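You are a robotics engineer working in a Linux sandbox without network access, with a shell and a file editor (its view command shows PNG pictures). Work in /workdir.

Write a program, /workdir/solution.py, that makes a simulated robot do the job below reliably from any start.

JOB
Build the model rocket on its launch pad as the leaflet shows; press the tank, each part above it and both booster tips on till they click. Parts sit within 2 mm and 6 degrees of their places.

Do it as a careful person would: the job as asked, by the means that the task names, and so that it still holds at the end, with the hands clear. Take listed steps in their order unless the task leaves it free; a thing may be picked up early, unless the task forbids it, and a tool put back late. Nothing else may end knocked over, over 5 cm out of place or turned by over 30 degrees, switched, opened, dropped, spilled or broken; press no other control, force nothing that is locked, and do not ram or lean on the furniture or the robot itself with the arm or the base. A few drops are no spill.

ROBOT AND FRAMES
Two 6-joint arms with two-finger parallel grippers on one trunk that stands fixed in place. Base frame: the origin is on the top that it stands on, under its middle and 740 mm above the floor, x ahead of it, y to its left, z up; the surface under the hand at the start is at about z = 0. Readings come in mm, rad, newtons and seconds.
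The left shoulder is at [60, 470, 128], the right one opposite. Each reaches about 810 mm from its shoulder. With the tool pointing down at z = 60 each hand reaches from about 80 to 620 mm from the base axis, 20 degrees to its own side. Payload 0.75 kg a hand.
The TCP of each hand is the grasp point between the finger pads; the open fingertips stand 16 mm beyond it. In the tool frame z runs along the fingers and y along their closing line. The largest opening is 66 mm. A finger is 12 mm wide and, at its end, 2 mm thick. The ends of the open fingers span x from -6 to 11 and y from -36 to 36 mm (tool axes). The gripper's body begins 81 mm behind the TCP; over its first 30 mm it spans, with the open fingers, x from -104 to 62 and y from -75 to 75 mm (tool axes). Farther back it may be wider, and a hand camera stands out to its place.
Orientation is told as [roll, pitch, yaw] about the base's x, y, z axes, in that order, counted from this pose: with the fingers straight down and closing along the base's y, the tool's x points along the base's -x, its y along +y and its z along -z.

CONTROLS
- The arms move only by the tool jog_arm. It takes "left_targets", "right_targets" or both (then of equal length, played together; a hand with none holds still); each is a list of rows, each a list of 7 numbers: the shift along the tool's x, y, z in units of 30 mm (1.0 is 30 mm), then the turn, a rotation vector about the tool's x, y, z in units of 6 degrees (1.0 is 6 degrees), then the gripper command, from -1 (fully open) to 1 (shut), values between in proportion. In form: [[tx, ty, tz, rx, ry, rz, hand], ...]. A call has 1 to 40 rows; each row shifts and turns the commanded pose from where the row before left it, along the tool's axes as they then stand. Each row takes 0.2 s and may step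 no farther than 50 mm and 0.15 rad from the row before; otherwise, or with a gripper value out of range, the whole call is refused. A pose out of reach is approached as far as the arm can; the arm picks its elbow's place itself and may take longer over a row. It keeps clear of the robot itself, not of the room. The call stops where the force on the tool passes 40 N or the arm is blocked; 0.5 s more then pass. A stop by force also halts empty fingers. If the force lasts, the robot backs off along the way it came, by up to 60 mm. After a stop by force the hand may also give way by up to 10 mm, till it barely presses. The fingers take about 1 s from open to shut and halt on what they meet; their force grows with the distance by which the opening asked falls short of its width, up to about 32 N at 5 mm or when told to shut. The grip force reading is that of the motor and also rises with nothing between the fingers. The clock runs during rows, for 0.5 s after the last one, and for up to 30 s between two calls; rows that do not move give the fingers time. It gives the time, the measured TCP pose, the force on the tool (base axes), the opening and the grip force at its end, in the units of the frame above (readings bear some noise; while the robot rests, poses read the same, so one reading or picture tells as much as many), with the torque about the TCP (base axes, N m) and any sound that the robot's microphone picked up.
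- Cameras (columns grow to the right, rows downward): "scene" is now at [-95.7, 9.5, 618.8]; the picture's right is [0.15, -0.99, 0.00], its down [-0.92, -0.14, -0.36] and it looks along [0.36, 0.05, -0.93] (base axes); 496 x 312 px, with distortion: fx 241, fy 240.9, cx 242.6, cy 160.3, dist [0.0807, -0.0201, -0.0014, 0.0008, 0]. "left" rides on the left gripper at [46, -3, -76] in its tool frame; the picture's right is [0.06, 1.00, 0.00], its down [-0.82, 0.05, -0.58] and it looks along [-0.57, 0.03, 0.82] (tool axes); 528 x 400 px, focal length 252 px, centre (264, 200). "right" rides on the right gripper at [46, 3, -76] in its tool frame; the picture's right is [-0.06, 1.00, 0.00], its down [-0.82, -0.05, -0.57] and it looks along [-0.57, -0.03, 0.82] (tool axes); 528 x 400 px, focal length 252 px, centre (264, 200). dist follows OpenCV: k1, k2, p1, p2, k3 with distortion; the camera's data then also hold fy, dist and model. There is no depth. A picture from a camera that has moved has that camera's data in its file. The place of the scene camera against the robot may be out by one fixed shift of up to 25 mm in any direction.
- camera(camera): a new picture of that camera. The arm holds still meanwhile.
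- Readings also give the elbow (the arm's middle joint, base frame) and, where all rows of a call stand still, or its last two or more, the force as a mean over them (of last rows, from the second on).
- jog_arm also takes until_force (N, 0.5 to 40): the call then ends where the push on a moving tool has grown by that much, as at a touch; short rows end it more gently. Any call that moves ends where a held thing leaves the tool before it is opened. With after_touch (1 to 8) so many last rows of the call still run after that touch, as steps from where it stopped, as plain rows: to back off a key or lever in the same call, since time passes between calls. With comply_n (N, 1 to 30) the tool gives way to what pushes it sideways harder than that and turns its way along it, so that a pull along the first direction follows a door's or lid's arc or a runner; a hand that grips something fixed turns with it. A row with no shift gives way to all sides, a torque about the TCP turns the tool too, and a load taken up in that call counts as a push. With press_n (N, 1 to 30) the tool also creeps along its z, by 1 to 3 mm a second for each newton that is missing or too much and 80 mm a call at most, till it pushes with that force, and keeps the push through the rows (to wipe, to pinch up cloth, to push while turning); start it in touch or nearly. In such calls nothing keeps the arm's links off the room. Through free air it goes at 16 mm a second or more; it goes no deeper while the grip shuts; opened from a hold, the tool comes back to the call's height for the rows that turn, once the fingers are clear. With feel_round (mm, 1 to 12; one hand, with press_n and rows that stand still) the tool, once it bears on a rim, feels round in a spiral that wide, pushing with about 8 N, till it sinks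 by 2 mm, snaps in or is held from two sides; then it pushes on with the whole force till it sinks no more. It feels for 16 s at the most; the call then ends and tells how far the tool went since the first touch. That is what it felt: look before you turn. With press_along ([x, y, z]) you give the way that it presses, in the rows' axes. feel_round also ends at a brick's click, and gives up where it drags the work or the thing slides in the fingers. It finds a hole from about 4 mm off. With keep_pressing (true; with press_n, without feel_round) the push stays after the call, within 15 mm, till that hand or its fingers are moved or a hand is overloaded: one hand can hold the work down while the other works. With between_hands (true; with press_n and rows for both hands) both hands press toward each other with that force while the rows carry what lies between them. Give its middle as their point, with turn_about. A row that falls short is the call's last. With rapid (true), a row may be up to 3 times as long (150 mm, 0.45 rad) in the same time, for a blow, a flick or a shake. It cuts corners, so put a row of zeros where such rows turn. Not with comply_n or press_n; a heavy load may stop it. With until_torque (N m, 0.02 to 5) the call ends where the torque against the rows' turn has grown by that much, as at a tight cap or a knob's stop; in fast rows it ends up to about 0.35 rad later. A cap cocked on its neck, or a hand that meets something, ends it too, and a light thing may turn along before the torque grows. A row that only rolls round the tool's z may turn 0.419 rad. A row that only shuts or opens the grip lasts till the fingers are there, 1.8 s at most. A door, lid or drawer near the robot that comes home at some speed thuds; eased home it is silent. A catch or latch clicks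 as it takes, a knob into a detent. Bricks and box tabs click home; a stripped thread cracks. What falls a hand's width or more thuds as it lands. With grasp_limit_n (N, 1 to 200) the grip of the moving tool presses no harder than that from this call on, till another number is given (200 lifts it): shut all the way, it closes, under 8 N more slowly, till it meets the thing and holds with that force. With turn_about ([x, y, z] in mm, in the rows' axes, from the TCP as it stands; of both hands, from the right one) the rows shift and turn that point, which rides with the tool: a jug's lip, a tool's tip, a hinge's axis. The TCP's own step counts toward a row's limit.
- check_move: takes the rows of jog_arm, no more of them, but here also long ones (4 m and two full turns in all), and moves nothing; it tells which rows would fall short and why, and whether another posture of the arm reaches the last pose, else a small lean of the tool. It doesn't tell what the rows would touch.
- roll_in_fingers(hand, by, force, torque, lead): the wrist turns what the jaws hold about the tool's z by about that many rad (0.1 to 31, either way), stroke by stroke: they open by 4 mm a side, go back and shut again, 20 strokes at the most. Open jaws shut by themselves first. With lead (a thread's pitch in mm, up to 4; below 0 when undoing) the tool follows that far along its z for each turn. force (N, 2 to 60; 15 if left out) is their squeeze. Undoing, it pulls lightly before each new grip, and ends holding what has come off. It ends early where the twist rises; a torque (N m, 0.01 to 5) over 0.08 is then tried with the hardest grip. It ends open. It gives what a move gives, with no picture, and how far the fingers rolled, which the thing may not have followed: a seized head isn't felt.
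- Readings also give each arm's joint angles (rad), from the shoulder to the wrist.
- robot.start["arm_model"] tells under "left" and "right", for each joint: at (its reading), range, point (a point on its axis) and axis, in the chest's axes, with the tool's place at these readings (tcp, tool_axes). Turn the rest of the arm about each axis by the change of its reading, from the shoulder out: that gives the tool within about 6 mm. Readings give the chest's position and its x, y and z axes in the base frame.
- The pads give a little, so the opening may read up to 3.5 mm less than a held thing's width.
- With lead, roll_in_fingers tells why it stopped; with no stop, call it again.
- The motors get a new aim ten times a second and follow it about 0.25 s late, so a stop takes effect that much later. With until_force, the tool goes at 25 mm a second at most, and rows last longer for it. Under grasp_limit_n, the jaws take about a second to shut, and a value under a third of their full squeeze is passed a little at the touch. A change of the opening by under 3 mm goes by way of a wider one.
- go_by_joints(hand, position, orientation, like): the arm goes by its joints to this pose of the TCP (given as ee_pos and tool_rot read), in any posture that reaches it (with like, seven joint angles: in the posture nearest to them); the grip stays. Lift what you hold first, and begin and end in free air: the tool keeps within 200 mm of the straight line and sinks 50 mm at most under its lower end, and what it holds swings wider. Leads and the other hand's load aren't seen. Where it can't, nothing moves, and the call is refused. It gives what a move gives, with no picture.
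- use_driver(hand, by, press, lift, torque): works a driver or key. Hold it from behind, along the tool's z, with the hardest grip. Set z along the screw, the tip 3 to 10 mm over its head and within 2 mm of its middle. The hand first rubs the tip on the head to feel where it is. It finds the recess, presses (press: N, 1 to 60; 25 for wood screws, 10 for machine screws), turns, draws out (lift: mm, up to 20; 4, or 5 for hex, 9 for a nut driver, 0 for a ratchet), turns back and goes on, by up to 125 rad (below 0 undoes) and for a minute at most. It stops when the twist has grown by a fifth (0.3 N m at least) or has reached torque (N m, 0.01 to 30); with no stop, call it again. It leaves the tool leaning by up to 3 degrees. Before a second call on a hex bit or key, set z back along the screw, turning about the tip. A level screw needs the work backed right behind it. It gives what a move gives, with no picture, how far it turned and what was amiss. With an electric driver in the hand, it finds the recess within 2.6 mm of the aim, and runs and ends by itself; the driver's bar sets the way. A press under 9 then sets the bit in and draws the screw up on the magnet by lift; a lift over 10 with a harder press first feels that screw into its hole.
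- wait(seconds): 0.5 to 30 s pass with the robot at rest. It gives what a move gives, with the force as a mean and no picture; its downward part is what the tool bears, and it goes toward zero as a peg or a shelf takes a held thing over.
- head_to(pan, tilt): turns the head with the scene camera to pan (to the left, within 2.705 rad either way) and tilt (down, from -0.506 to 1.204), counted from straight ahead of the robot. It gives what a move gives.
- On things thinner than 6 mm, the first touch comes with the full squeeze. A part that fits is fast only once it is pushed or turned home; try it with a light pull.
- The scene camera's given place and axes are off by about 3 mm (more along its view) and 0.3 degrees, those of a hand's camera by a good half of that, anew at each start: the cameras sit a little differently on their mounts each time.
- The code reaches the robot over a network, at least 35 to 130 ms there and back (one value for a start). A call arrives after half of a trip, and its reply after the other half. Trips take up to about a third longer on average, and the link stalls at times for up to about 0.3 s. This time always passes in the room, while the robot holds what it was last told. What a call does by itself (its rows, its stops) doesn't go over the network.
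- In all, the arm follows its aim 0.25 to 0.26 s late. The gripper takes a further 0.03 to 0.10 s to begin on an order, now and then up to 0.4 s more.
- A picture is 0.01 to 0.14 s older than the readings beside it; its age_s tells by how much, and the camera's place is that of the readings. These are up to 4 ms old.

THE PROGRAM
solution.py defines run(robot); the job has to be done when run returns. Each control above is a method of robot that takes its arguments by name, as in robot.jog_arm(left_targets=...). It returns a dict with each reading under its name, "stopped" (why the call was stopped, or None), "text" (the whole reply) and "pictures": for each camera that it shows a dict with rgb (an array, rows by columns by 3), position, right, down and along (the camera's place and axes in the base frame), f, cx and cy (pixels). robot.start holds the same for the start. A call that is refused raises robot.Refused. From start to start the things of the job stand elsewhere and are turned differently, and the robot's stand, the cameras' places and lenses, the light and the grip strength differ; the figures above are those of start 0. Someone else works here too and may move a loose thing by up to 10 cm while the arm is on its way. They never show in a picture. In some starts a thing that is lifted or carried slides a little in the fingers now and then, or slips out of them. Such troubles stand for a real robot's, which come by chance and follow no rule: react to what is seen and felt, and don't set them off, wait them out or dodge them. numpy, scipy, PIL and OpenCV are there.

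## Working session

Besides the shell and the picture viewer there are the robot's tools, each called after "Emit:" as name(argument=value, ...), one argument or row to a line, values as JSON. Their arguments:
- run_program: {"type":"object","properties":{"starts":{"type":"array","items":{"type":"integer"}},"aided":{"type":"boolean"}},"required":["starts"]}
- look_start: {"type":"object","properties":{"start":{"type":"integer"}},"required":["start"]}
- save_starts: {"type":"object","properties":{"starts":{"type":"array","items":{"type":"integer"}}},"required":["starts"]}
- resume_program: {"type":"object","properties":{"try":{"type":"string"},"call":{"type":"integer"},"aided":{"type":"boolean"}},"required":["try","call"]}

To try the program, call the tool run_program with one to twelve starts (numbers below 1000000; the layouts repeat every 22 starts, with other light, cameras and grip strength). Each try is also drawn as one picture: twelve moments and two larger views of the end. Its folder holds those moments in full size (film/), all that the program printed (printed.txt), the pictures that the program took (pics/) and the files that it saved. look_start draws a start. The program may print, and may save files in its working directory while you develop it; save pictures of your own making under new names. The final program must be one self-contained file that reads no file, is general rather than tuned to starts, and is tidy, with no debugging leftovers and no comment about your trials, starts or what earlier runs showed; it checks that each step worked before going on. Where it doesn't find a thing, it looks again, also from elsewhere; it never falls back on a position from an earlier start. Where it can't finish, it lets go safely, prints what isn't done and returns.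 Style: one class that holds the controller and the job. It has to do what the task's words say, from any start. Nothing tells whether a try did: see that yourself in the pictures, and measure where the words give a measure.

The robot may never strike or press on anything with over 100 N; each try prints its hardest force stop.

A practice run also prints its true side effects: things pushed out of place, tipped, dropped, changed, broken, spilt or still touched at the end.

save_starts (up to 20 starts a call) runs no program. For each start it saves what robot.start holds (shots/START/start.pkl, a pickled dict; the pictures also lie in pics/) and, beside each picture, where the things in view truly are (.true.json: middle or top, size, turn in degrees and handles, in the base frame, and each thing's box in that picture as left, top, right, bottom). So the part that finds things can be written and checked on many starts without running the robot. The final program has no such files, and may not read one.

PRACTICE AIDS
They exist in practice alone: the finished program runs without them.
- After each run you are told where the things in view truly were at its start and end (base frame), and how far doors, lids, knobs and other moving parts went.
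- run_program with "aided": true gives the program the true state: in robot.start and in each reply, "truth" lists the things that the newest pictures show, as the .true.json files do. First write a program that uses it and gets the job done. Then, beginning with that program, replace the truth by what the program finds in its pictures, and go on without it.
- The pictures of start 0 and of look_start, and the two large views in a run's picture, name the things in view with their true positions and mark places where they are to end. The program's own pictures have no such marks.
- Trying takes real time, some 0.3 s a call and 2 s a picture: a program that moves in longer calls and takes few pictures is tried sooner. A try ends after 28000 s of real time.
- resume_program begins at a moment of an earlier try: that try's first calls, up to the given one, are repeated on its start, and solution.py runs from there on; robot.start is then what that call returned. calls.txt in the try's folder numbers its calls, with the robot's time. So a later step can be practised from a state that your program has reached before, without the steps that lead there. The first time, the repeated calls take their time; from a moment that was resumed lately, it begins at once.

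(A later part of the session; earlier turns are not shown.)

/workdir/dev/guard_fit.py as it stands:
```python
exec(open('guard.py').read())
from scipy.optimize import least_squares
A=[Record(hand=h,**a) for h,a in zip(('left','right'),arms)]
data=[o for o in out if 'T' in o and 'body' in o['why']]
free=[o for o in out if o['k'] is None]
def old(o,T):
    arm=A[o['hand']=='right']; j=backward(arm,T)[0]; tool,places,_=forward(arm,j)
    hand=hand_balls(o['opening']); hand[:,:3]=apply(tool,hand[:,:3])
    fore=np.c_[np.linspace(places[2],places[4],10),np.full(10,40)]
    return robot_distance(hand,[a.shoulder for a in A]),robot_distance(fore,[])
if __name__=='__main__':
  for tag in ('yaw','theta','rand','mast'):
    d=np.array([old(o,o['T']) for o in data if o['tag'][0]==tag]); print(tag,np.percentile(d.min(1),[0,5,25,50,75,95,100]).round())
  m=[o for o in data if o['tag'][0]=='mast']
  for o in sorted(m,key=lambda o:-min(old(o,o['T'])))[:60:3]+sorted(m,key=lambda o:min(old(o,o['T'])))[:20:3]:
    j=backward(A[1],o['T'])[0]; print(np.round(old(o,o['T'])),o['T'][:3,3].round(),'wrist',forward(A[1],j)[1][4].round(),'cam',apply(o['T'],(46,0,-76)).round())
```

```bash
cd /workdir; cat src/c_vision.py src/d_colour.py
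```

```text
# ------------------------------------------------------------------------------------ vision

def camera_frame(picture):
    axes = np.c_[picture["right"], picture["down"], picture["along"]]
    return pose(Rotation.from_matrix(axes).as_matrix(), picture["position"])


def make_view(picture, frame):
    """A picture with its camera's frame; `blockers` lists what hides things as (shape, frame, margin)."""
    return Record(image=cv2.GaussianBlur(picture["rgb"].astype(np.float32), (0, 0), 0.6), frame=frame,
                  focal=np.array([picture["f"], picture.get("fy", picture["f"])]),
                  centre=np.array([picture["cx"], picture["cy"]]) - 0.5,
                  distortion=picture.get("dist"), blockers=[], colours=None, edges=None)


def project(view, points):
    """Pixels of points in the base frame; what lies behind the camera falls far outside."""
    local = (points - view.frame[:3, 3]) @ view.frame[:3, :3]
    flat = np.where(local[..., 2:] > 10, local[..., :2] / np.maximum(local[..., 2:], 10), 9.0)
    if view.distortion is not None:
        k1, k2, p1, p2, k3 = view.distortion
        x, y = flat[..., :1], flat[..., 1:]
        square = np.minimum(x * x + y * y, 3.0)
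        flat = (flat * (1 + square * (k1 + square * (k2 + square * k3)) + 2 * (p1 * y + p2 * x))
                + square * np.array([p2, p1]))
    return flat * view.focal + view.centre


def in_picture(view, pixels, margin=3):
    height, width = view.image.shape[:2]
    return ((pixels > margin) & (pixels < np.array([width, height]) - 1 - margin)).all(-1)


def hidden_by(shape, points, eye, margin=-0.25):
    """Which of the points the shape, grown by a margin, hides from the eye (all in its frame)."""
    rays = eye - points
    hidden = np.zeros(len(points), bool)
    if len(shape.cones):
        cx, cy, r0, z0, r1, z1, bore = shape.cones.T[:, None, :]
        x, y, z = points[:, :1] - cx, points[:, 1:2] - cy, points[:, 2:]
        dx, dy, dz = rays[:, :1], rays[:, 1:2], rays[:, 2:] + 1e-9
        ends = (z0 - max(margin, -0.05) - z) / dz, (z1 + max(margin, -0.05) - z) / dz
        first, last = np.maximum(np.minimum(*ends), 0), np.minimum(np.maximum(*ends), 1)

        def radius(t):
            return np.hypot(x + t * dx, y + t * dy)

        run, slope = dx * dx + dy * dy + 1e-9, (r1 - r0) / (z1 - z0)
        nearest, gain = -(x * dx + y * dy) / run, slope * dz
        deepest = nearest + gain * radius(nearest) / np.sqrt(run * np.maximum(run - gain ** 2, 1e-9))
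        deepest = np.clip(deepest, first, last)
        inside = radius(deepest) < r0 + slope * (z + deepest * dz - z0) + margin
        off_bore = np.maximum(radius(first), radius(last)) > bore - margin * (bore > 0)
        hidden |= ((last > first) & inside & off_bore).any(1)
    for hull in shape.hulls:
        approach = rays @ hull[:, :3].T + 1e-12
        t = (margin - points @ hull[:, :3].T - hull[:, 3]) / approach
        hidden |= np.where(approach < 0, t, 0).max(1).clip(0) < np.where(approach > 0, t, 1).min(1).clip(None, 1)
    return hidden


def unblocked(view, points):
    """Which of the points (base frame) lie in the picture with no blocker in front of them."""
    free = in_picture(view, project(view, points))
    for shape, frame, margin in view.blockers:
        back = inverse(frame)
        free[free] = ~hidden_by(shape, apply(back, points[free]), apply(back, view.frame[:3, 3]), margin)
    return free


def visible_edges(view, shape, frame):
    """The edge and outline samples that the view shows, and their tangents, in the shape's frame."""
    eye = apply(inverse(frame), view.frame[:3, 3])
    centres, (radii, heights, slopes) = shape.walls[:, :2], shape.walls[:, 2:].T
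    toward = eye[:2] - centres
    cosine = (radii + slopes * (eye[2] - heights)) / (np.hypot(*toward.T) + 1e-9)
    points, tangents, seen = [shape.points], [shape.tangents], np.abs(cosine) < 1
    for side in (1, -1) if seen.any() else ():
        angles = np.arctan2(toward[seen, 1], toward[seen, 0]) + side * np.arccos(cosine[seen])
        outward = np.c_[np.cos(angles), np.sin(angles)]
        outline = np.c_[centres[seen] + outward * radii[seen, None], heights[seen]]
        walked = np.cumsum(np.linalg.norm(np.diff(outline, axis=0, prepend=outline[:1]), axis=1))
        spaced = np.unique(walked // SAMPLE_SPACING, return_index=True)[1]
        along = np.cross(np.c_[outward, -slopes[seen]], eye - outline)[spaced]
        points.append(outline[spaced])
        tangents.append(along / np.linalg.norm(along, axis=1, keepdims=True))
    points, tangents = np.vstack(points), np.vstack(tangents)
    shown = unblocked(view, apply(frame, points))
    shown[shown] = ~hidden_by(shape, points[shown], eye)
    return points[shown], tangents[shown]


def edge_normals(view, points, tangents):
    """Pixels of edge samples (base frame) and the edges' normals in the picture."""
    pixels = project(view, points)
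    along = project(view, points + 0.01 * tangents) - pixels
    return pixels, along[:, ::-1] * (1, -1) / (np.linalg.norm(along, axis=1, keepdims=True) + 1e-12)


def edge_maps(view):
    """How clearly each pixel has an edge across each of eight directions: a coarse and a fine stack."""
    if view.edges is None:
        across, down = (cv2.Sobel(view.image, -1, *order) / 8 for order in ((1, 0), (0, 1)))
        xx, xy, yy = (np.einsum("ijk,ijk->ij", a, b) for a, b in ((across, across), (across, down), (down, down)))
        clarity, heading = (xx + yy) / (xx + yy + 16), np.arctan2(2 * xy, xx - yy)
        layers = [clarity * (0.5 + 0.5 * np.cos(heading - index * np.pi / 4)) ** 6 for index in range(8)]
        view.edges = [np.array([cv2.GaussianBlur(layer, (0, 0), blur) - cv2.blur(layer, (25, 25)) for layer in layers])
                      for blur in (2.5, 1.0)]
    return view.edges


def scatter_search(view, shape, frame, covariance):
    """Tries the shape at many frames scattered by the covariance and gives the one that suits best."""
    points, tangents = visible_edges(view, shape, frame)
    if len(points) < 12:
        return frame
    turn, stride = frame[:3, :3], len(points) // 130 + 1
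    normals = edge_normals(view, apply(frame, points[::stride]), tangents[::stride] @ turn.T)[1]
    layers = np.round(np.arctan2(normals[:, 1], normals[:, 0]) * 8 / np.pi).astype(int) % 8
    coarse, fine = edge_maps(view)
    spread, chance, best = np.linalg.cholesky(covariance), np.random.default_rng(0), np.zeros((1, 6))
    for count, scale, maps in ((2000, 1.4, coarse), (800, 0.35, coarse), (800, 0.15, fine)):
        draws = np.resize(best, (count, 6)) + scale * chance.standard_normal((count, 6))
        twists = draws @ spread.T
        placed = Rotation.from_rotvec(twists[:, 3:]).as_matrix() @ turn @ points[::stride].T
        pixels = project(view, placed.transpose(0, 2, 1) + (frame[:3, 3] + twists[:, :3])[:, None])
        columns, rows = np.clip(pixels + 0.5, 0, np.array(maps.shape[:0:-1]) - 1).astype(int).T
        scores = maps[layers[:, None], rows, columns].mean(0) - 0.0005 * (draws ** 2).sum(1)
        best = draws[np.argsort(-scores)[:20]]
    return nudge(frame, spread @ best[0])


def edges_across(view, pixels, normals, reach):
    """Offsets and weights of the strongest picture edges along each normal."""
    steps = np.arange(-reach - 1, reach + 1.01, 0.5)
    profile = 0
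    for aside in (-1, 0, 1):
        grid = (pixels + aside * normals[:, ::-1] * (-1, 1))[:, None] + steps[:, None] * normals[:, None]
        profile = profile + cv2.remap(view.image, grid.astype(np.float32), None, cv2.INTER_CUBIC,
                                      borderMode=cv2.BORDER_REPLICATE) / 3
    contrast = np.linalg.norm(profile[:, 2:] - profile[:, :-2], axis=2)
    before, here, after = contrast[:, :-2], contrast[:, 1:-1], contrast[:, 2:]
    strongest = cv2.dilate(contrast, np.ones((1, 11), np.uint8))[:, 1:-1] + 1e-6
    weights = ((here > before) & (here >= after)) * here ** 2 / (here ** 2 + 36) * (here / strongest) ** 2
    offsets = steps[2:-2] + 0.25 * (before - after) / np.minimum(before - 2 * here + after, -1e-6)
    best = np.argsort(-weights, 1)[:, :5]
    return np.take_along_axis(offsets, best, 1), np.take_along_axis(weights, best, 1)


def fit_edges(view, shape, start, expected, covariance, blurs=(4, 2, 1, 0.5)):
    """Moves a shape from `start` till its edges lie on those of the picture.

    `expected` and `covariance` are the prior. The result has the frame, the share of edges that
    matched (score), and the picture's own information matrix and pull about the frame's origin.
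    """
    frame, prior = start, np.linalg.inv(covariance)
    for blur in blurs:
        points, tangents = visible_edges(view, shape, frame)
        if len(points) < 12:
            return Record(frame=frame, score=0.0, matched=0.0, shown=len(points))
        placed = apply(frame, points)
        pixels, normals = edge_normals(view, placed, tangents @ frame[:3, :3].T)
        offsets, strengths = edges_across(view, pixels, normals, np.ceil(2.5 * blur + 1))
        local = apply(inverse(view.frame), placed)
        slopes = np.c_[normals, -(normals * local[:, :2]).sum(1) / local[:, 2]] * view.focal[0] / local[:, 2:]
        slopes = slopes @ view.frame[:3, :3].T
        jacobian = np.c_[slopes, np.cross(placed - frame[:3, 3], slopes)]
        for _ in range(5):
            gaps = offsets - ((project(view, apply(frame, points)) - pixels) * normals).sum(1)[:, None]
            shares = strengths * np.exp(-0.5 * (gaps / blur) ** 2)
            total = shares.sum(1)
            weights = total / (total + 0.1)
            weighted = jacobian.T * weights / (2 * blur) ** 2
            information, pull = weighted @ jacobian, weighted @ ((shares * gaps).sum(1) / (total + 1e-9))
            step = np.linalg.solve(information + prior, pull + prior @ twist_between(frame, expected))
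            frame = nudge(frame, step)
    return Record(frame=frame, score=weights.mean(), matched=weights.sum(), shown=len(points),
                  information=information, pull=pull - information @ step)


def best_fit(view, shape, expected, covariance):
    """The better of the fits from the expected frame and from the best of a scattered search."""
    fits = [fit_edges(view, shape, expected, expected, covariance),
            fit_edges(view, shape, scatter_search(view, shape, expected, covariance), expected, covariance, (2, 1, 0.5))]
    return max(fits, key=lambda fit: fit.score)


def ramp(values, low, high):
    return np.clip((values - low) / (high - low), 0, 1)


def colour_masks(view):
    """How well each pixel has each part colour, judged against the colour of the table."""
    if view.colours is None:
        logs = np.log(view.image + 3)
        green = logs[..., 1] - np.maximum(logs[..., 0], logs[..., 2]) - (view.image[..., 1] < 45)
        logs = logs - np.median(logs[green > np.percentile(green, 96) - 0.08], 0)
        light, redness, blueness = logs.mean(2), logs[..., 0] - logs[..., 1], logs[..., 2] - logs[..., 1]
        dull = ramp(np.hypot(redness - 0.16, blueness - 0.12), 0.4, 0.25)
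        pale = dull * ramp(0.8 * redness + 0.6 * blueness, 0.06, 0.13) * ramp(light, -0.7, -0.45)
        view.colours = {
            "table": ramp(np.hypot(redness, blueness), 0.13, 0.07) * ramp(light, -0.8, -0.5),
            "pale": pale,
            "white": pale * ramp(light, -0.1, 0.25),
            "grey": pale * ramp(light, 0.5, 0.3),
            "black": dull * ramp(light, -0.45, -0.65),
            "red": ramp(redness, 0.4, 0.7) * ramp(blueness, -0.5, -0.25),
            "orange": ramp(redness, 0.25, 0.45) * ramp(blueness, -0.2, -0.5),
            "blue": ramp(blueness - redness, 0.3, 0.8),
        }
    return view.colours


def fill_outline(image, pixels, value):
    outline = cv2.convexHull(np.round(pixels.clip(-2000, 2000) * 16).astype(np.int32))
    cv2.fillConvexPoly(image, outline, value, shift=4)


def covered_by(view, things):
    """Which pixels lie within the outlines of these things."""
    covered = np.zeros(view.image.shape[:2], np.uint8)
    for thing in things:
        for _, corners in thing.shape.patches:
            pixels = project(view, apply(thing.frame, corners))
            if in_picture(view, pixels, -300).all():
                fill_outline(covered, pixels, 1)
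    return covered > 0


def without(view, things, weights=1.0):
    """The colour masks, weighted, with the outlines of these things wiped out."""
    keep = (~covered_by(view, things) * weights).astype(np.float32)
    return {colour: mask * keep for colour, mask in colour_masks(view).items()}


def changes(view, earlier):
    """Which pixels differ between two pictures from the same place."""
    ratios = np.log((view.image + 20) / (earlier.image + 20))
    return np.abs(ratios - np.median(ratios, (0, 1))).max(2) > 0.1


def colour_share(view, shape, frame):
    """How well the colours inside the shape's outline agree with it; glare may turn black grey."""
    masks, shares = colour_masks(view), []
    for colour, corners in shape.patches:
        points = apply(frame, 0.65 * corners + 0.35 * corners.mean(0))
        columns, rows = project(view, points[unblocked(view, points)]).round().astype(int).T
        allowed = {each for each, _ in shape.patches} | {{"white": "pale", "grey": "pale", "black": "grey"}.get(colour, colour)}
        shares += list(np.sum([masks[each][rows, columns] for each in allowed], 0).clip(0, 1))
    return np.mean(shares) if len(shares) > 9 else 1.0


def is_good(view, shape, fit, score):
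    return fit.score > score and fit.matched > 18 and colour_share(view, shape, fit.frame) > 0.5


def colour_templates(shape, frame, eye, level, half, cell):
    """Per colour, the weights for the shape as the eye sees it against the plane z = level."""
    labels = np.zeros((2 * half + 1, 2 * half + 1), np.uint8)
    patches = [(colour, apply(frame, corners)) for colour, corners in shape.patches]
    colours = sorted({colour for colour, _ in patches})
    for colour, corners in sorted(patches, key=lambda patch: patch[1][:, 2].max()):
        cast = eye + (corners - eye) * (eye[2] - level) / np.maximum(eye[2] - corners[:, 2:], 20)
        fill_outline(labels, (cast - apply(frame, shape.middle))[:, :2] / cell + half, colours.index(colour) + 1)
    inside = (labels > 0).astype(np.uint8)
    ring = (cv2.dilate(inside, np.ones((7, 7))) - cv2.dilate(inside, np.ones((3, 3)))).astype(np.float32)
    templates = [(colour, (labels == index + 1) / max(inside.sum(), 1)) for index, colour in enumerate(colours)]
    if "table" in colours:
        return templates
    main = shape.patches[-1][0]
    return templates + [("pale" if main in ("white", "grey") else main, -ring / max(ring.sum(), 1))]


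def colour_search(view, masks, shape, rests, area):
    """Places where the shape, in one of its rests, matches the colours: (score, frame), best first.

    All rests have the same height; `area` is (x from, x to, y from, y to) for the shape's middle.
    """
    eye, level = view.frame[:3, 3], apply(rests[0], shape.middle)[2]
    cell = max(1.5, shape.radius / 30, (eye[2] - level) / 300)
    half = int(1.3 * shape.radius / cell) + 5
    tile = int(max((eye[2] - level) / 7, shape.radius) / cell)
    xs = area[0] + cell * np.arange(-half, (area[1] - area[0]) / cell + half + tile)
    ys = area[2] + cell * np.arange(-half, (area[3] - area[2]) / cell + half + tile)
    pixels = project(view, np.stack(np.meshgrid(xs, ys, [level]), -1)[:, :, 0]).astype(np.float32)
    flat = {colour: cv2.remap(mask, pixels, None, cv2.INTER_LINEAR) for colour, mask in masks.items()}
    blob = flat[shape.patches[-1][0]]
    blob = cv2.GaussianBlur(blob, (0, 0), half / 5) - cv2.GaussianBlur(blob, (0, 0), half / 2)
    tiles = sorted((-blob[row:row + tile, column:column + tile].max(), row, column)
                   for row in range(half, len(ys) - half - tile, tile)
                   for column in range(half, len(xs) - half - tile, tile))

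    def match(row, column, rest):
        window = np.s_[row - half:row + tile + half, column - half:column + tile + half]
        frame = shift((xs[column + tile // 2], ys[row + tile // 2], level) - apply(rest, shape.middle)) @ rest
        scores = sum(cv2.matchTemplate(flat[colour][window], weights.astype(np.float32), cv2.TM_CCORR)
                     for colour, weights in colour_templates(shape, frame, eye, level, half, cell))
        _, score, _, best = cv2.minMaxLoc(scores)
        return score, shift([*(np.array(best) - tile // 2) * cell, 0]) @ frame

    tiles = [place[1:] for place in tiles[:max(10, 40 // len(rests))]]
    if len(rests) > 3:
        tiles = sorted(tiles, key=lambda place: -max(match(*place, rest)[0] for rest in rests[::3]))[:4]
    return sorted((match(*place, rest) for place in tiles for rest in rests), key=lambda found: -found[0])
```

```bash
cd /workdir; cat dev/harness.py dev/ed.py dev/fake.py dev/util.py; cat dev/t_scene.py dev/t_fin.py; ls dev shots runs | head -150
```

```text
# ======== dev harness (not part of the final program)
import pickle as _pk, time as _time, traceback as _tb, copy as _copy, os as _os
np.set_printoptions(suppress=True, linewidth=200, precision=2)
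_LOG = []; _N = [0]; _F = open("trace.txt", "w", buffering=1); _T = [0.0]
def note(*a): print(f"[{_N[0]} t{_T[0]:.0f}]", *a, file=_F)
_print = print
def print(*a, **k):
    if "file" in k: return _print(*a, **k)
    note(*a)
    if not str(a[0]).startswith(" "): _print(*a)
class _Proxy:
    def __init__(s, r): s._r = r; s.start = r.start; s.Refused = r.Refused
    def __getattr__(s, name):
        def f(**k):
            try: o = getattr(s._r, name)(**k)
            except s._r.Refused as e:
                _N[0] += 1; note("REFUSED", name, str(e)[:300]); raise
            _N[0] += 1; _T[0] = o.get("time", _T[0])
            if name == "check_move":
                if "fall short" in o["text"]: note("  check_move", o["text"][:200])
                return o
            d = dict(o)
            if "pictures" in d: d["pictures"] = {c: {**p, "rgb": cv2.imencode(".png", p["rgb"])[1]} for c, p in d["pictures"].items()}
            _LOG.append(("call", _N[0], name, k, d))
            extra = [l for l in o["text"].split("\n") if any(w in l for w in ("heard", "out of reach", "stopp", "left the", "slip"))]
            if o.get("truth") and name == "camera": _LOG.append(("truth", _N[0], o["truth"]))
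            if o.get("stopped") or extra: note("!", name, o.get("stopped"), [l[:250] for l in extra])
            return o
        return f
_C = []; _is_good = is_good; _best_fit = best_fit
def best_fit(view, shape, expected, covariance):
    fit = _best_fit(view, shape, expected, covariance)
    _C.append(f"{fit.score:.2f}/{fit.matched:.0f}/{colour_share(view, shape, fit.frame):.2f}"); return fit
def _deg(T): return np.r_[T[:3, 3], rotvec(T[:3, :3]) / DEG].round(1)
class _Dev(RocketBuilder):
    def _rec(s, what, arm, view, thing, ok, **k):
        _LOG.append(("fit", _N[0], what, dict(kind=thing.kind, mounted=[(m.kind, m.frame.copy()) for m in s.mounted], frame=thing.frame.copy(), cam=s.tool(arm) @ arm.camera, tool=s.tool(arm), hand=arm.hand, width=s.width(arm), ok=ok, joints=arm.joints, errors=arm.errors, fit=s.__dict__.get("_fit"), cam0=view.frame.copy(), held=None if arm.held is None else (arm.held.kind, arm.grip.copy()), **k)))
    def absorb(s, arm, thing, fit):
        s._fit = fit; s._inn = twist_between(thing.frame, fit.frame) * [1, 1, 1, 1 / DEG, 1 / DEG, 1 / DEG]
        RocketBuilder.absorb(s, arm, thing, fit)
    def locate(s, arm, view, thing, *a, **k):
        _C.clear(); s._inn = None; t = _time.process_time(); before = thing.frame
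        ok = RocketBuilder.locate(s, arm, view, thing, *a, **k)
        note("  locate", arm.hand[0], thing.kind, ok, _deg(thing.frame), "moved %.1f" % length(thing.frame[:3, 3] - before[:3, 3]), "inn", None if s._inn is None else s._inn.round(1), *_C[:5], "best %.2f" % s._fit.score if ok else "", "%.1fs" % (_time.process_time() - t))
        s._rec("locate", arm, view, thing, ok); return ok
    def check_grip(s, arm, view, *a, **k):
        _C.clear(); thing = arm.held; g = arm.grip
        ok = RocketBuilder.check_grip(s, arm, view, *a, **k)
        h = PARTS[thing.kind].hold
        note("  grip", thing.kind, ok, "w", s.width(arm), "hold", (apply(arm.grip, h) - PINCH).round(1), "axis", (arm.grip[:2, 2] / DEG).round(1), "chg", (apply(arm.grip, (0, 0, 0)) - apply(g, (0, 0, 0))).round(1), (rotvec(arm.grip[:3, :3] @ g[:3, :3].T) / DEG).round(1), *_C)
        s._rec("grip", arm, view, thing, ok); return ok
    def settle(s, arm, target, tolerance, point=PINCH):
        n = _N[0]; r = RocketBuilder.settle(s, arm, target, tolerance, point)
        note("  settle", tolerance, _N[0] - n, (apply(s.tool(arm), point) - apply(target, point)).round(1), "bias", (arm.bias * 1000).round()); return r
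    def height_over(s, arm, seat):
        m = s.miss(arm, s.tool_over(arm, seat, 0), arm.grip[:3, 3])
        if s.__dict__.get("_last") != _N[0]: note("  ins", arm.held.kind, arm.push, m.round(1), (twist_between(s.tool_over(arm, seat, 0), s.tool(arm))[3:] / DEG).round(1), s.readings[f"{arm.hand}_wrist_force"])
        s._last = _N[0]; return RocketBuilder.height_over(s, arm, seat)
    def enter(s, arm, seat, aside):
        note(" enter", arm.held.kind, aside); s._seat = seat; return RocketBuilder.enter(s, arm, seat, aside)
    def click_home(s, arm, seat):
        r = RocketBuilder.click_home(s, arm, seat); note(" click", arm.held.kind, r, "%.1f" % s.height_over(arm, seat)); return r
    def slide_home(s, arm, seat):
        r = RocketBuilder.slide_home(s, arm, seat); note(" slide", arm.held.kind, r, "%.1f" % s.height_over(arm, seat)); return r
    def inspect(s, arm, thing, seat):
        try: return RocketBuilder.inspect(s, arm, thing, seat)
        finally: note(" inspect", thing.kind, (twist_between(s.rocket.frame @ seat, thing.frame) * [1, 1, 1, 1 / DEG, 1 / DEG, 1 / DEG]).round(1))
    def seek(s, view, thing, *a):
        lost, b = thing.lost, middle_of(thing); RocketBuilder.seek(s, view, thing, *a)
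        note(" seek", thing.kind, "lost" if lost else "vacated", b.round(), "->", middle_of(thing).round(), "yaw %.0f" % (yaw_between(np.eye(4), thing.frame) / DEG))
    def set_down(s, arm):
        note(" set_down", arm.held.kind); return RocketBuilder.set_down(s, arm)
    def plan(s, kind, *a, **k):
        t = _time.process_time(); p = RocketBuilder.plan(s, kind, *a, **k)
        if p.cost < np.inf: note("plan", kind, p.arm.hand, "cost %.1f" % p.cost, "at", p.thing.frame[:3, 3].round(), "lean", round(np.arcsin(np.clip(p.grasp[2, 0], -1, 1)) / DEG), "regrip" * p.regrip, "%.1fs" % (_time.process_time() - t))
        else: note("plan", kind, "inf")
        return p
    def _dump(s):
        st = {k: v for k, v in s.__dict__.items() if k not in ("robot", "readings") and not k.startswith("_")}
        if s.scene: st["scene"] = Record(image=s.scene.image.astype(np.float16))
        _pk.dump(st, open(f"state_{_N[0]}.pkl", "wb"))
    def survey(s):
        if not any(a.held for a in s.arms) and s.__dict__.get("_dumped") != _N[0]: s._dump()
        s._dumped = _N[0]; return RocketBuilder.survey(s)
    def mount(s, kind, *a, **k):
        note("==== step", len(s.mounted), kind, "cpu %.0f" % _time.process_time())
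        return RocketBuilder.mount(s, kind, *a, **k)
def run(robot):
    cv2.setNumThreads(1); r = _Proxy(robot)
    if RESUME:
        b = _Dev.__new__(_Dev); b.__dict__.update(_pk.load(open(f"/workdir/runs/{RESUME[0]}/state_{RESUME[1]}.pkl", "rb"))); b.robot = r; _N[0] = RESUME[1]
        b.readings = {}
        for e in _pk.load(open(f"/workdir/runs/{RESUME[0]}/log.pkl", "rb")):
            if e[0] == "call" and e[1] <= RESUME[1]: b.readings.update(e[4])
        _LOG.append(("call", _N[0], "resume", {}, {k: v for k, v in b.readings.items() if k != "pictures"}))
        if b.scene: b.scene.image = b.scene.image.astype(np.float32)
        for t in b.things: t.part = PARTS.get(t.kind)
        for t in b.things: t.shape = joined([(SHAPES["pad"], np.eye(4))] + [(SHAPES[m.kind], m.frame) for m in b.mounted]) if t is b.rocket and b.mounted else SHAPES[t.kind]
    else: b = _Dev(r)
    try: b.build()
    except Exception: note(_tb.format_exc()); _print(_tb.format_exc()[-150:])
    finally:
        note("errors", *[(a.errors * np.r_[np.full(12, 1 / DEG), 1, 1, 1, np.full(3, 1 / DEG)]).round(1) for a in b.arms], "cpu %.0f" % _time.process_time())
        _pk.dump(_LOG, open("log.pkl", "wb"))
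def sub(path, old, new, count=1):
    path = '/workdir/' + path
    s = open(path).read(); assert old in s, (path, old); open(path, 'w').write(s.replace(old, new, count))
# offline dry run: ideal robot, returns the start's pictures
import sys,pickle,os
os.makedirs('/tmp/fake',exist_ok=True); os.chdir('/tmp/fake')
exec(open('/workdir/solution.py').read())
class Fake:
    Refused=ValueError
    def __init__(s,n):
        s.start=pickle.load(open(f'/workdir/shots/{n}/start.pkl','rb')); s.T={h:read_frame(s.start,h) for h in('left','right')}; s.o={k:v for k,v in s.start.items() if k!='pictures'}
        s.o['text']='snap'
    def rd(s):
        for h,T in s.T.items(): s.o[h+'_ee_pos']=T[:3,3].tolist(); s.o[h+'_tool_rot']=Rotation.from_matrix(T[:3,:3]@TOOL_DOWN).as_euler('xyz').tolist()
        return dict(s.o)
    def jog_arm(s,**k):
        for h in s.T:
            for r in k.get(h+'_targets',[]):
                s.T[h]=s.T[h]@pose(rot(np.array(r[3:6])*6*DEG),np.array(r[:3])*30); s.o['time']+=.2
                s.o[h+'_grip_width']=(1-r[6])*33 if r[6]<.99 else CUR[0].part.width-1
        return s.rd()
    def go_by_joints(s,hand,position,orientation,like=None): s.T[hand]=pose(Rotation.from_euler('xyz',orientation).as_matrix()@TOOL_DOWN,position); return s.rd()
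    def check_move(s,**k): return dict(text='every row is in reach')
    def head_to(s,**k): return s.rd()
    def camera(s,camera): return dict(text='',pictures={camera:s.start['pictures'][camera]})
CUR=[None]
if __name__=='__main__':
    def loc(s,arm,view,thing,*a,**k):
        if thing.part: CUR[0]=thing
        return True
    _Dev.locate=loc; _Dev.check_grip=lambda *a,**k:True; _Dev.refit=lambda *a,**k:None
    motor_aim=lambda arm,joints,direction: joints
    run(Fake(int(sys.argv[1])))
import sys,pickle,json,glob,time
exec(''.join(open(f).read() for f in sorted(glob.glob('/workdir/src/[a-f]_*.py'))))
np.set_printoptions(suppress=True,linewidth=200,precision=2)
KIND={'launch pad':'pad','tail section':'tail','fin':'fin','fuel tank':'tank','booster':'booster','booster tip':'tip','stage adapter':'adapter','upper stage':'upper stage','nose cone':'nose','fin rack':'rack','booster stand':'stand','leaflet':'leaflet'}
def true_frame(t):
    T=upright(*t['centre'][:2],t['foot_top_z'][0],t['yaw']*DEG); k=KIND[t['name']]
    return T@shift((-25,0,0)) if k=='fin' else T@upright(yaw=90*DEG)@shift((-96.5,0,0)) if k=='leaflet' else T@upright(yaw=90*DEG) if k=='rack' else T
def shot(n):
    s=pickle.load(open(f'/workdir/shots/{n}/start.pkl','rb')); out={}
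    for f in sorted(glob.glob(f'/workdir/shots/{n}/pics/*.true.json')):
        for t in json.load(open(f))['things']: out[(t['name'],tuple(t['centre']))]=t
    return s,[(KIND[t['name']],true_frame(t)) for t in out.values()]
def draw(v,items,z=4,pad=15,box=None,flip=True):
    U=[project(v,apply(T,visible_edges(v,s,T)[0])) for s,T in items]; A=np.vstack(U)
    if box is None: box=(*np.maximum(A.min(0)-pad,0).astype(int),*(A.max(0)+pad).astype(int)) if len(A) else (0,0,528,400)
    im=cv2.resize(v.image[box[1]:box[3],box[0]:box[2],::-1].clip(0,255).astype(np.uint8),None,fx=z,fy=z,interpolation=cv2.INTER_CUBIC)
    for k,us in enumerate(U):
        for u in us: cv2.circle(im,tuple(np.round(((u-box[:2]+.5)*z-.5)*8).astype(int)),7,[(255,0,255),(255,255,0),(0,255,255)][k%3],-1,cv2.LINE_AA,3)
    return np.ascontiguousarray(im[::-1,::-1]) if flip else im
def tile(ims,out,cols=4,size=450,labels=None):
    t=[]; H=max(int(size*i.shape[0]/max(i.shape[:2]))+1 for i in ims)
    for k,im in enumerate(ims):
        f=size/max(im.shape[:2]); im=cv2.resize(im,None,fx=f,fy=f,interpolation=cv2.INTER_AREA)[:H,:size]
        b=np.zeros((H,size,3),np.uint8); b[:im.shape[0],:im.shape[1]]=im
        if labels: cv2.putText(b,str(labels[k]),(3,16),0,0.5,(0,0,0),3,cv2.LINE_AA); cv2.putText(b,str(labels[k]),(3,16),0,0.5,(0,255,255),1,cv2.LINE_AA)
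        t.append(b)
    while len(t)%cols: t.append(0*t[0])
    cv2.imwrite(out,np.vstack([np.hstack(t[j:j+cols]) for j in range(0,len(t),cols)]))
exec(open('/workdir/dev/util.py').read())
LR=joined([(SHAPES['rack'],np.eye(4))]+[(SHAPES['fin'],upright(-24.5,y,5)) for y in(-69,-23,23,69)])
def yaws(a,b,step): return [upright(yaw=y*DEG) for y in np.arange(a,b,step)]
order=[('leaflet',1,yaws(-45,46,4)),('pad',1,yaws(0,1,1)),('tank',1,yaws(0,180,12)),('rack',1,yaws(0,360,8)),('stand',1,yaws(0,180,12)),('tail',1,yaws(0,1,1)),('booster',2,yaws(0,1,1)),('upper stage',1,yaws(0,1,1)),('nose',1,yaws(0,1,1)),('adapter',1,yaws(0,1,1)),('tip',2,yaws(0,1,1))]
cv2.setNumThreads(1)
for n in range(int(sys.argv[1])):
    s,T=shot(n); p=s['pictures']['scene']; v=make_view(p,camera_frame(p)); known=[]; out=''; off=None; t0=time.time()
    for k,c,rests in order:
        sh={'rack':FULL_RACK,'leaflet':LEAFLET_FOOT}.get(k,SHAPES[k])
        for i in range(c):
            C=colour_search(v,without(v,known),sh,rests,(-130,500,-480,480))
            sc,f=C[0]; m=apply(f,sh.middle); nxt=[a for a,g in C if length(apply(g,sh.middle)-m)>30 and all(length(g[:2,3]-q[:2,3])>40 for kk,q in T if kk==k)]
            tr=[q for kk,q in T if kk==k] or [shift((24.5,0,0))@np.mean([q for kk,q in T if kk=='fin'],0)]
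            q=min(tr,key=lambda q:length(q[:2,3]-f[:2,3])); d=(f[:2,3]-q[:2,3]); dy=rotvec(f[:3,:3]@q[:3,:3].T)[2]/DEG
            if k=='pad': off=d
            known.append((SHAPES[k] if k=='leaflet' else sh,f)); e=length(d-off) if off is not None else length(d)
            out+=f" {k[:4]} {sc:.2f}/{nxt[0] if nxt else 0:.2f} e{e:.0f}"+(f" y{(dy+90)%180-90 if k in('tank','stand') else dy:.0f}" if len(rests)>1 else '')+('!!!' if e>25 else '')
    print(n,'%.1fs'%(time.time()-t0),out)
from util import *
rocket=joined([(SHAPES['pad'],np.eye(4)),(SHAPES['tail'],upright(z=16))])
seat=PARTS['fin'].seats[0]
def gap(turn,lean,off=(0,0,0),hold=(17,0,33),opening=5,up=0):
    G=pose(rot(UP*turn*DEG)@rot((0,-lean*DEG,0))@TOOL_DOWN,hold)@shift(-PINCH-np.array(off))
    h=hand_balls(opening); h[:,:3]=apply(shift(UP*up)@seat@G,h[:,:3]); return shape_distance(rocket,np.eye(4),h)
print('jam3',gap(180,20.7,(1.5,0,-4.2)),[round(gap(180,20.7,(1.5,0,-4.2),up=u),1) for u in range(0,35,5)],'jam4',[round(gap(0,0,(-1,0,-2.2),up=u),1) for u in range(0,35,5)],'ok',gap(0,-10,(-1.3,0,-1.8)),gap(180,20,(.5,0,-.3)))
for hold in ((17,0,33),(20,0,33),(22,0,31),(21,0,35),(24,0,30)):
    print(hold,[(t,l,round(gap(t,l,hold=hold,opening=15),1),round(gap(t,l,hold=hold),1)) for t in (0,180) for l in (-30,-20,-10,0,10,20,30,40) if gap(t,l,hold=hold)>-2])
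dev:
aims.py
band.py
band2.py
band3.py
base0.py
build.sh
calib.py
calls.py
colstats.py
ed.py
errmodel.py
fake.py
gather.py
guard.py
guard_fit.py
guard_fit2.py
guard_fit3.py
harness.py
kin0.py
layouts.py
padfits.pkl
parts0.py
probe_guard.py
scan.py
sheet.py
show.py
t_fin.py
t_fit.py
t_scene.py
t_servo.py
util.py
vis0.py

runs:
002_start7
003_start0
004_start0
005_start0
006_start0
006_start14
006_start5
007_start0
007_start5
008_start0
009_start0
009_start1
009_start2
010_start0
011_start0
011_start1
011_start2
011_start3
012_start0
012_start1
012_start2
012_start3
012_start4
012_start8
013_start8
014_start1
014_start10
014_start11
014_start12
014_start13
014_start2
014_start4
014_start5
014_start6
014_start7
014_start8
014_start9
015_start14
015_start15
015_start16
015_start17
015_start18
015_start19
015_start22
015_start23
015_start25
015_start26
015_start28
015_start34
016_start0

shots:
0
1
10
11
12
13
14
15
16
17
18
19
2
3
4
5
6
7
8
9
```

```bash
cd /workdir; cat dev/guard_fit3.py; cat dev/layouts.py; cat dev/show.py | head -40; cat dev/calls.py
```

```text
exec(open('guard_fit2.py').read().split("q0=")[0])
fing=np.vstack([np.vstack(finger_corners(66,s)) for s in (1,-1)]); fing=np.vstack([fing]+[(a+b)/2 for s in (1,-1) for a,b in [finger_corners(66,s)[:2]]])
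fing=np.c_[fing,np.zeros(len(fing))]
q0=np.array([112,100,57,142,-70,65,68,100,-8,0.36,75,25,55,60,120,630,75.])
h0=np.array([(5,45,-98,25),(46,8,-85,18),(-50,0,-108,20),(-88,0,-116,16),(0,0,-110,45),(0,0,-145,38),(0,0,-190,35)],float)
def dist(p,soft=1.5):
    q,h,rf=p[:17],p[17:-1].reshape(-1,4),p[-1]; h=np.vstack([h,h*(1,-1,1,1),fing])
    P=Ts[:,None,:3,3]+(Ts[:,:3,:3]@h[:,:3].T).transpose(0,2,1)
    d=np.concatenate([(body(P,q).min(0)-h[:,3]),(body(Fo,q)[3:].min(0)-rf)],1)
    m=d.min(1); return m-soft*np.log(np.exp(-(d-m[:,None])/soft).sum(1)) if soft else m
p0=np.r_[q0,h0.ravel(),35]
scale=np.r_[np.where(np.arange(17)==9,0.1,25),np.full(h0.size,6),10]
def res(p,soft):
    d=dist(p,soft=soft); return np.r_[d[:nb],np.minimum(d[nb:]-2,0),(p-p0)/scale*3]
p=p0
for soft in (0.5,):
    p=least_squares(res,p,args=(soft,),loss='soft_l1',f_scale=3,x_scale=scale,max_nfev=25).x
d=dist(p,soft=0); tags=np.array([o['tag'][0] for o in data])
for t in ('yaw','theta','rand','mast'): print(t,np.percentile(d[:nb][tags==t],[0,2,10,50,90,98,100]).round(1))
print('free',np.percentile(d[nb:],[0,1,5]).round(1))
print(p[:17].round(2)); print(p[17:-1].reshape(-1,4).round()); print(p[-1])
for i in np.r_[np.argsort(-d[:nb])[:10],np.argsort(d[:nb])[:8]]:
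    T=Ts[i]; rel=T[:3,3]-(60,470,0); print(tags[i],d[i].round(),T[:3,3].round(),'r %.0f th %.0f'%(length(rel[:2]),np.arctan2(rel[1],rel[0])/DEG),'base in tool',apply(inverse(T),(60,470,100)).round(), 'lean %.0f'%(-np.arcsin(T[2,0])/DEG))
import json,glob,numpy as np
def things(n):
    out={}
    for f in sorted(glob.glob(f'shots/{n}/pics/*.true.json')):
        for t in json.load(open(f))['things']: out[(t['name'],tuple(t['centre']))]=t
    return list(out.values())
if __name__=='__main__':
  for n in range(20):
    T=things(n); d=lambda t,s:int(np.hypot(t['centre'][0]-60,t['centre'][1]-s*470))
    s=''
    for nm,ab in (('launch pad','PAD'),('fin','fin'),('booster','bo'),('booster tip','tip'),('tail section','tail'),('fuel tank','tank'),('stage adapter','ad'),('upper stage','up'),('nose cone','no')):
        s+=' '+ab+' '+','.join(f"{d(t,1)}/{d(t,-1)}" for t in T if t['name']==nm)
        if ab=='PAD': s+=' y%4d'%[t for t in T if t['name']==nm][0]['yaw']
    print(n,s)
# show.py RUN n1 n2 ... : pictures of these calls with the fitted models drawn
from util import *
def load(run):
    return pickle.load(open(glob.glob(f'/workdir/runs/{run}*/log.pkl')[0],'rb'))
def picture(log,n):
    for e in log:
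        if e[0]=='call' and e[1]==n and e[4].get('pictures'):
            c=e[3].get('camera') or list(e[4]['pictures'])[0]
            p=dict(e[4]['pictures'][c]); p['rgb']=cv2.imdecode(p['rgb'],1); return p
def shape_of(d):
    if d['kind']=='pad': return joined([(SHAPES['pad'],np.eye(4))]+[(SHAPES[m[0]],m[1]) for m in d['mounted']])
    return SHAPES[d['kind']]
if __name__=='__main__':
    args=[a for a in sys.argv[2:] if a[0]!='-']; flags=[a for a in sys.argv[2:] if a[0]=='-']
    ims=[];labs=[]; run=sys.argv[1]; log=load(run)
    for a in args:
        if ':' in a: run,a=a.split(':'); log=load(run)
        n=int(a); p=picture(log,n); fits=[e[3] for e in log if e[0]=='fit' and e[1]==n]
        v=make_view(p,fits[-1]['cam'] if fits else camera_frame(p)); v.image=p['rgb'].astype(np.float32)
        items=[(shape_of(d),d['frame']) for d in fits]
        if fits: v.blockers=[(fingers_shape(fits[-1]['width']),fits[-1]['tool'],0)]
        h,w=v.image.shape[:2]
        if '-raw' in flags or not items: im=np.ascontiguousarray(p['rgb'][::-1,::-1,::-1]) if fits else p['rgb'][...,::-1]
        else: im=draw(v,items,box=None if '-z' in flags else (0,0,w,h),z=4 if '-z' in flags else 2)
        ims.append(im); labs.append(f"{n} "+' '.join(f"{d['kind']}:{d['ok']}" for d in fits))
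    cols=1 if len(ims)==1 else 2 if len(ims)<=4 else 3 if len(ims)<=9 else 4
    tile(ims,'/workdir/pics/show.png',cols,{1:1056,2:700,3:528,4:400}[cols],labs)
# calls.py RUN a b : prints calls a..b
import pickle,sys,glob,numpy as np
np.set_printoptions(suppress=True,precision=2,linewidth=200)
log=pickle.load(open(glob.glob(f'/workdir/runs/{sys.argv[1]}/log.pkl')[0],'rb'))
a,b=int(sys.argv[2]),int(sys.argv[3])
for e in log:
    if e[0]=='call' and a<=e[1]<=b:
        k,d=e[3],e[4]
        h='left' if 'left_targets' in k or k.get('hand')=='left' or k.get('camera')=='left' else 'right'
        rows=k.get(h+'_targets')
        print(e[1],e[2],h,len(rows) if rows else '', 't',d.get('time'),d.get(h+'_ee_pos'),'F',d.get(h+'_wrist_force'),'w',d.get(h+'_grip_width'),d.get(h+'_gripper_force'),np.array(d.get(h+'_joint angles',[])))
        if '-t' in sys.argv: print(d['text'])
```

View /workdir/start0/pics/000_scene.png

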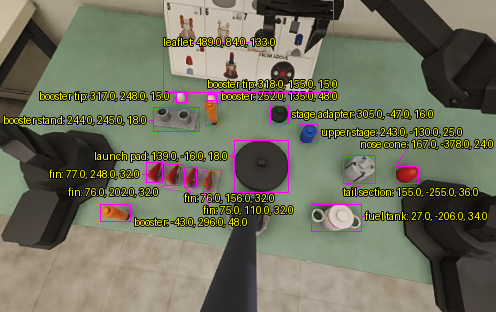

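```bash
cd /workdir/dev; cat guard_fit2.py | head -30; python guard_fit3.py | head -20; cd ..; python dev/layouts.py
```

```text
exec(open('guard_fit.py').read().split("if __name__")[0])
def pack(o,T):
    arm=A[o['hand']=='right']; j=backward(arm,T)[0]; tool,places,_=forward(arm,j); return tool,np.linspace(places[2],places[4],10)
B=[pack(o,o['T']) for o in data]
# free samples: halfway and 12 mm before the boundary, and ends of free lines
F=[pack(o,nudge(o['far'],twist_between(o['far'],o['T'])*f)) for o in data[::3] for f in (0.5,0.8)]+[pack(o,nudge(o['far'],twist_between(o['far'],o['near'])*f)) for o in free for f in (0.7,0.85,1)]
Ts=np.array([b[0] for b in B+F]); Fo=np.array([b[1] for b in B+F]); nb=len(B)
def cyl(rad,z,R,H,soft=0):
    a,b=rad-R,z-H
    return np.hypot(np.maximum(a,0),np.maximum(b,0))+np.minimum(np.maximum(a,b),0)
def body(P,q):
    x,y,z=P[...,0],P[...,1],P[...,2]; dy=np.abs(y)-470; rad=np.hypot(x-60,dy)
    d=[cyl(rad,z,q[0],q[1]),cyl(rad,z,q[2],q[3])]
    e=np.stack([np.abs(x-q[4])-q[5],np.abs(dy)-q[6],z-q[7]]); d.append(np.linalg.norm(np.maximum(e,0),axis=0)+np.minimum(e.max(0),0))
    d.append(np.hypot(0.93*(x+q[8]+q[9]*np.maximum(z-q[10],0)),y)-q[11])
    d.append(cyl(np.hypot(x,y),z,q[12],q[13]))
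    d.append(np.linalg.norm([x+q[14],y,z-q[15]],axis=0)-q[16])
    return np.array(d)
q0=np.array([92,80,60,150,-60,60,60,80,4,0.38,96,27,50,70,120,630,85.])
h0=np.array([(5,33,8,6),(0,40,-40,20),(0,55,-75,22),(45,15,-85,22),(-70,0,-100,25),(0,25,-110,30),(0,0,-150,35),(0,0,-195,35),(-25,45,-90,18)],float)
def dist(p,sel=slice(None),soft=1.5):
    q,h,rf=p[:17],p[17:-1].reshape(-1,4),p[-1]; h=np.vstack([h,h*(1,-1,1,1)])
    P=np.einsum('nij,kj->nki',Ts[sel,:3,:3],h[:,:3])+Ts[sel,None,:3,3]
    d=np.concatenate([body(P,q)-h[:,3],body(Fo[sel],q)[3:]-rf],2) if False else np.concatenate([(body(P,q)-h[:,3]).transpose(1,0,2).reshape(len(P),-1),(body(Fo[sel],q)[3:]-rf).transpose(1,0,2).reshape(len(P),-1)],1)
    m=d.min(1); return m-soft*np.log(np.exp(-(d-m[:,None])/soft).sum(1)) if soft else m
p0=np.r_[q0,h0.ravel(),40]
scale=np.r_[np.where(np.arange(17)==9,0.1,25),np.full(h0.size,25),10]
def res(p,soft):
    d=dist(p,soft=soft); return np.r_[d[:nb],np.minimum(d[nb:]-2,0),(p-p0)/scale*3,np.minimum(p[20:-1:4],0)*3]
p=p0
yaw [-14.7 -11.2  -6.3  -2.    2.8   5.9   6.9]
theta [-6.3 -5.8 -4.   0.6  2.6  3.7  4.6]
rand [-16.3  -8.8  -4.8   0.6   6.   10.4  29. ]
mast [-10.5  -9.4  -5.2   0.1   5.6   9.7  12. ]
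free [-4.2  0.8  5.7]
[114.24  89.34  58.63 135.89 -62.89  72.12  66.44  98.5  -12.8    0.35  70.2   20.16  54.93  55.95 120.34 631.2   73.58]
[[  -3.   54.  -92.   24.]
 [  73.   18.  -82.   -9.]
 [ -49.   -1. -109.   14.]
 [ -90.    5. -115.   21.]
 [  -3.    0. -103.   40.]
 [  -2.    1. -141.   36.]
 [  -3.   -0. -189.   31.]]
35.33973803529734
rand 29.0 [132. 359. 121.] r 133 th -57 base in tool [-130.  -25.  -24.] lean -20
rand 26.0 [ 43. 328. 105.] r 143 th -97 base in tool [-131.  -42.  -41.] lean -19
rand 19.0 [134. 305. 128.] r 181 th -66 base in tool [ 105.  -87. -122.] lean 59
rand 18.0 [232. 475. 112.] r 172 th 2 base in tool [ 108.   68. -116.] lean 51
rand 15.0 [ 64. 302. 123.] r 168 th -89 base in tool [ 117.   64. -105.] lean 51
rand 15.0 [ 78. 350. 127.] r 121 th -82 base in tool [ 90.  82. -22.] lean 31
0  PAD 492/460 y -91 fin 222/718,268/672,314/626,360/580 bo 386/634,202/772 tip 339/762,407/676 tail 731/235 tank 676/266 ad 572/488 up 627/386 no 854/141
1  PAD 463/496 y -93 fin 162/802,203/757,247/711,291/666 bo 572/489,500/573 tip 389/627,275/671 tail 614/330 tank 620/340 ad 760/183 up 722/325 no 785/179
2  PAD 533/434 y -96 fin 253/691,299/645,344/599,390/553 bo 286/661,435/612 tip 294/678,145/837 tail 679/399 tank 697/269 ad 755/334 up 584/484 no 876/229
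3  PAD 473/479 y -90 fin 187/788,226/742,268/696,311/651 bo 311/629,528/489 tip 363/727,497/574 tail 664/277 tank 823/187 ad 684/335 up 841/271 no 735/212
4  PAD 455/500 y -94 fin 160/781,205/735,250/690,296/644 bo 359/657,512/542 tip 562/495,323/766 tail 634/329 tank 805/155 ad 595/359 up 794/397 no 673/271
5  PAD 526/470 y  27 fin 225/732,268/685,311/639,354/594 bo 432/644,391/549 tip 269/850,140/846 tail 642/299 tank 833/169 ad 858/309 up 715/356 no 733/207
6  PAD 566/390 y -98 fin 240/700,286/654,332/608,378/562 bo 454/584,424/730 tip 690/377,415/541 tail 777/224 tank 640/325 ad 715/242 up 931/268 no 884/199
7  PAD 488/468 y -86 fin 186/754,232/708,278/662,324/616 bo 214/828,275/732 tip 609/331,643/400 tail 785/159 tank 759/234 ad 364/595 up 509/554 no 875/220
8  PAD 504/457 y  -8 fin 226/718,259/681,296/644,336/608 bo 292/833,655/397 tip 619/328,194/878 tail 758/190 tank 748/258 ad 441/620 up 920/166 no 648/338
9  PAD 499/466 y -92 fin 216/736,260/691,305/645,350/599 bo 401/592,114/830 tip 560/493,361/579 tail 619/329 tank 731/209 ad 673/344 up 461/604 no 877/189
10  PAD 491/465 y -86 fin 223/725,262/681,302/638,345/595 bo 370/743,372/624 tip 565/463,147/803 tail 735/205 tank 937/312 ad 452/592 up 806/135 no 751/269
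11  PAD 459/502 y-106 fin 161/803,204/758,248/713,292/668 bo 222/936,282/859 tip 414/672,211/729 tail 621/445 tank 606/334 ad 510/557 up 658/348 no 698/366
12  PAD 478/474 y-176 fin 220/738,263/692,308/646,352/601 bo 421/616,428/845 tip 193/823,390/557 tail 698/249 tank 789/151 ad 568/477 up 657/373 no 825/278
13  PAD 457/545 y -36 fin 191/749,230/710,271/672,314/635 bo 249/723,314/729 tip 630/378,357/734 tail 620/328 tank 708/268 ad 775/306 up 604/344 no 676/265
14  PAD 502/492 y  37 fin 143/808,186/762,231/717,276/671 bo 317/933,240/954 tip 407/533,254/703 tail 600/340 tank 660/307 ad 778/247 up 784/443 no 762/341
15  PAD 410/555 y -92 fin 221/725,264/679,308/633,352/588 bo 268/949,296/717 tip 579/517,401/701 tail 697/252 tank 709/302 ad 481/597 up 627/319 no 523/417
16  PAD 498/469 y -87 fin 224/720,267/674,311/629,356/584 bo 192/803,126/827 tip 694/247,403/806 tail 784/226 tank 885/182 ad 569/378 up 842/333 no 688/312
17  PAD 645/305 y 138 fin 349/594,395/550,440/508,486/465 bo 484/599,472/531 tip 742/334,458/713 tail 806/217 tank 928/166 ad 882/292 up 808/136 no 679/417
18  PAD 476/478 y -89 fin 203/738,248/694,294/650,340/606 bo 393/691,283/696 tip 665/393,370/763 tail 700/298 tank 472/585 ad 712/228 up 828/158 no 772/317
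19  PAD 499/466 y -81 fin 221/719,267/673,313/627,359/581 bo 166/787,325/833 tip 721/279,417/649 tail 795/306 tank 768/176 ad 551/517 up 641/394 no 907/204
```

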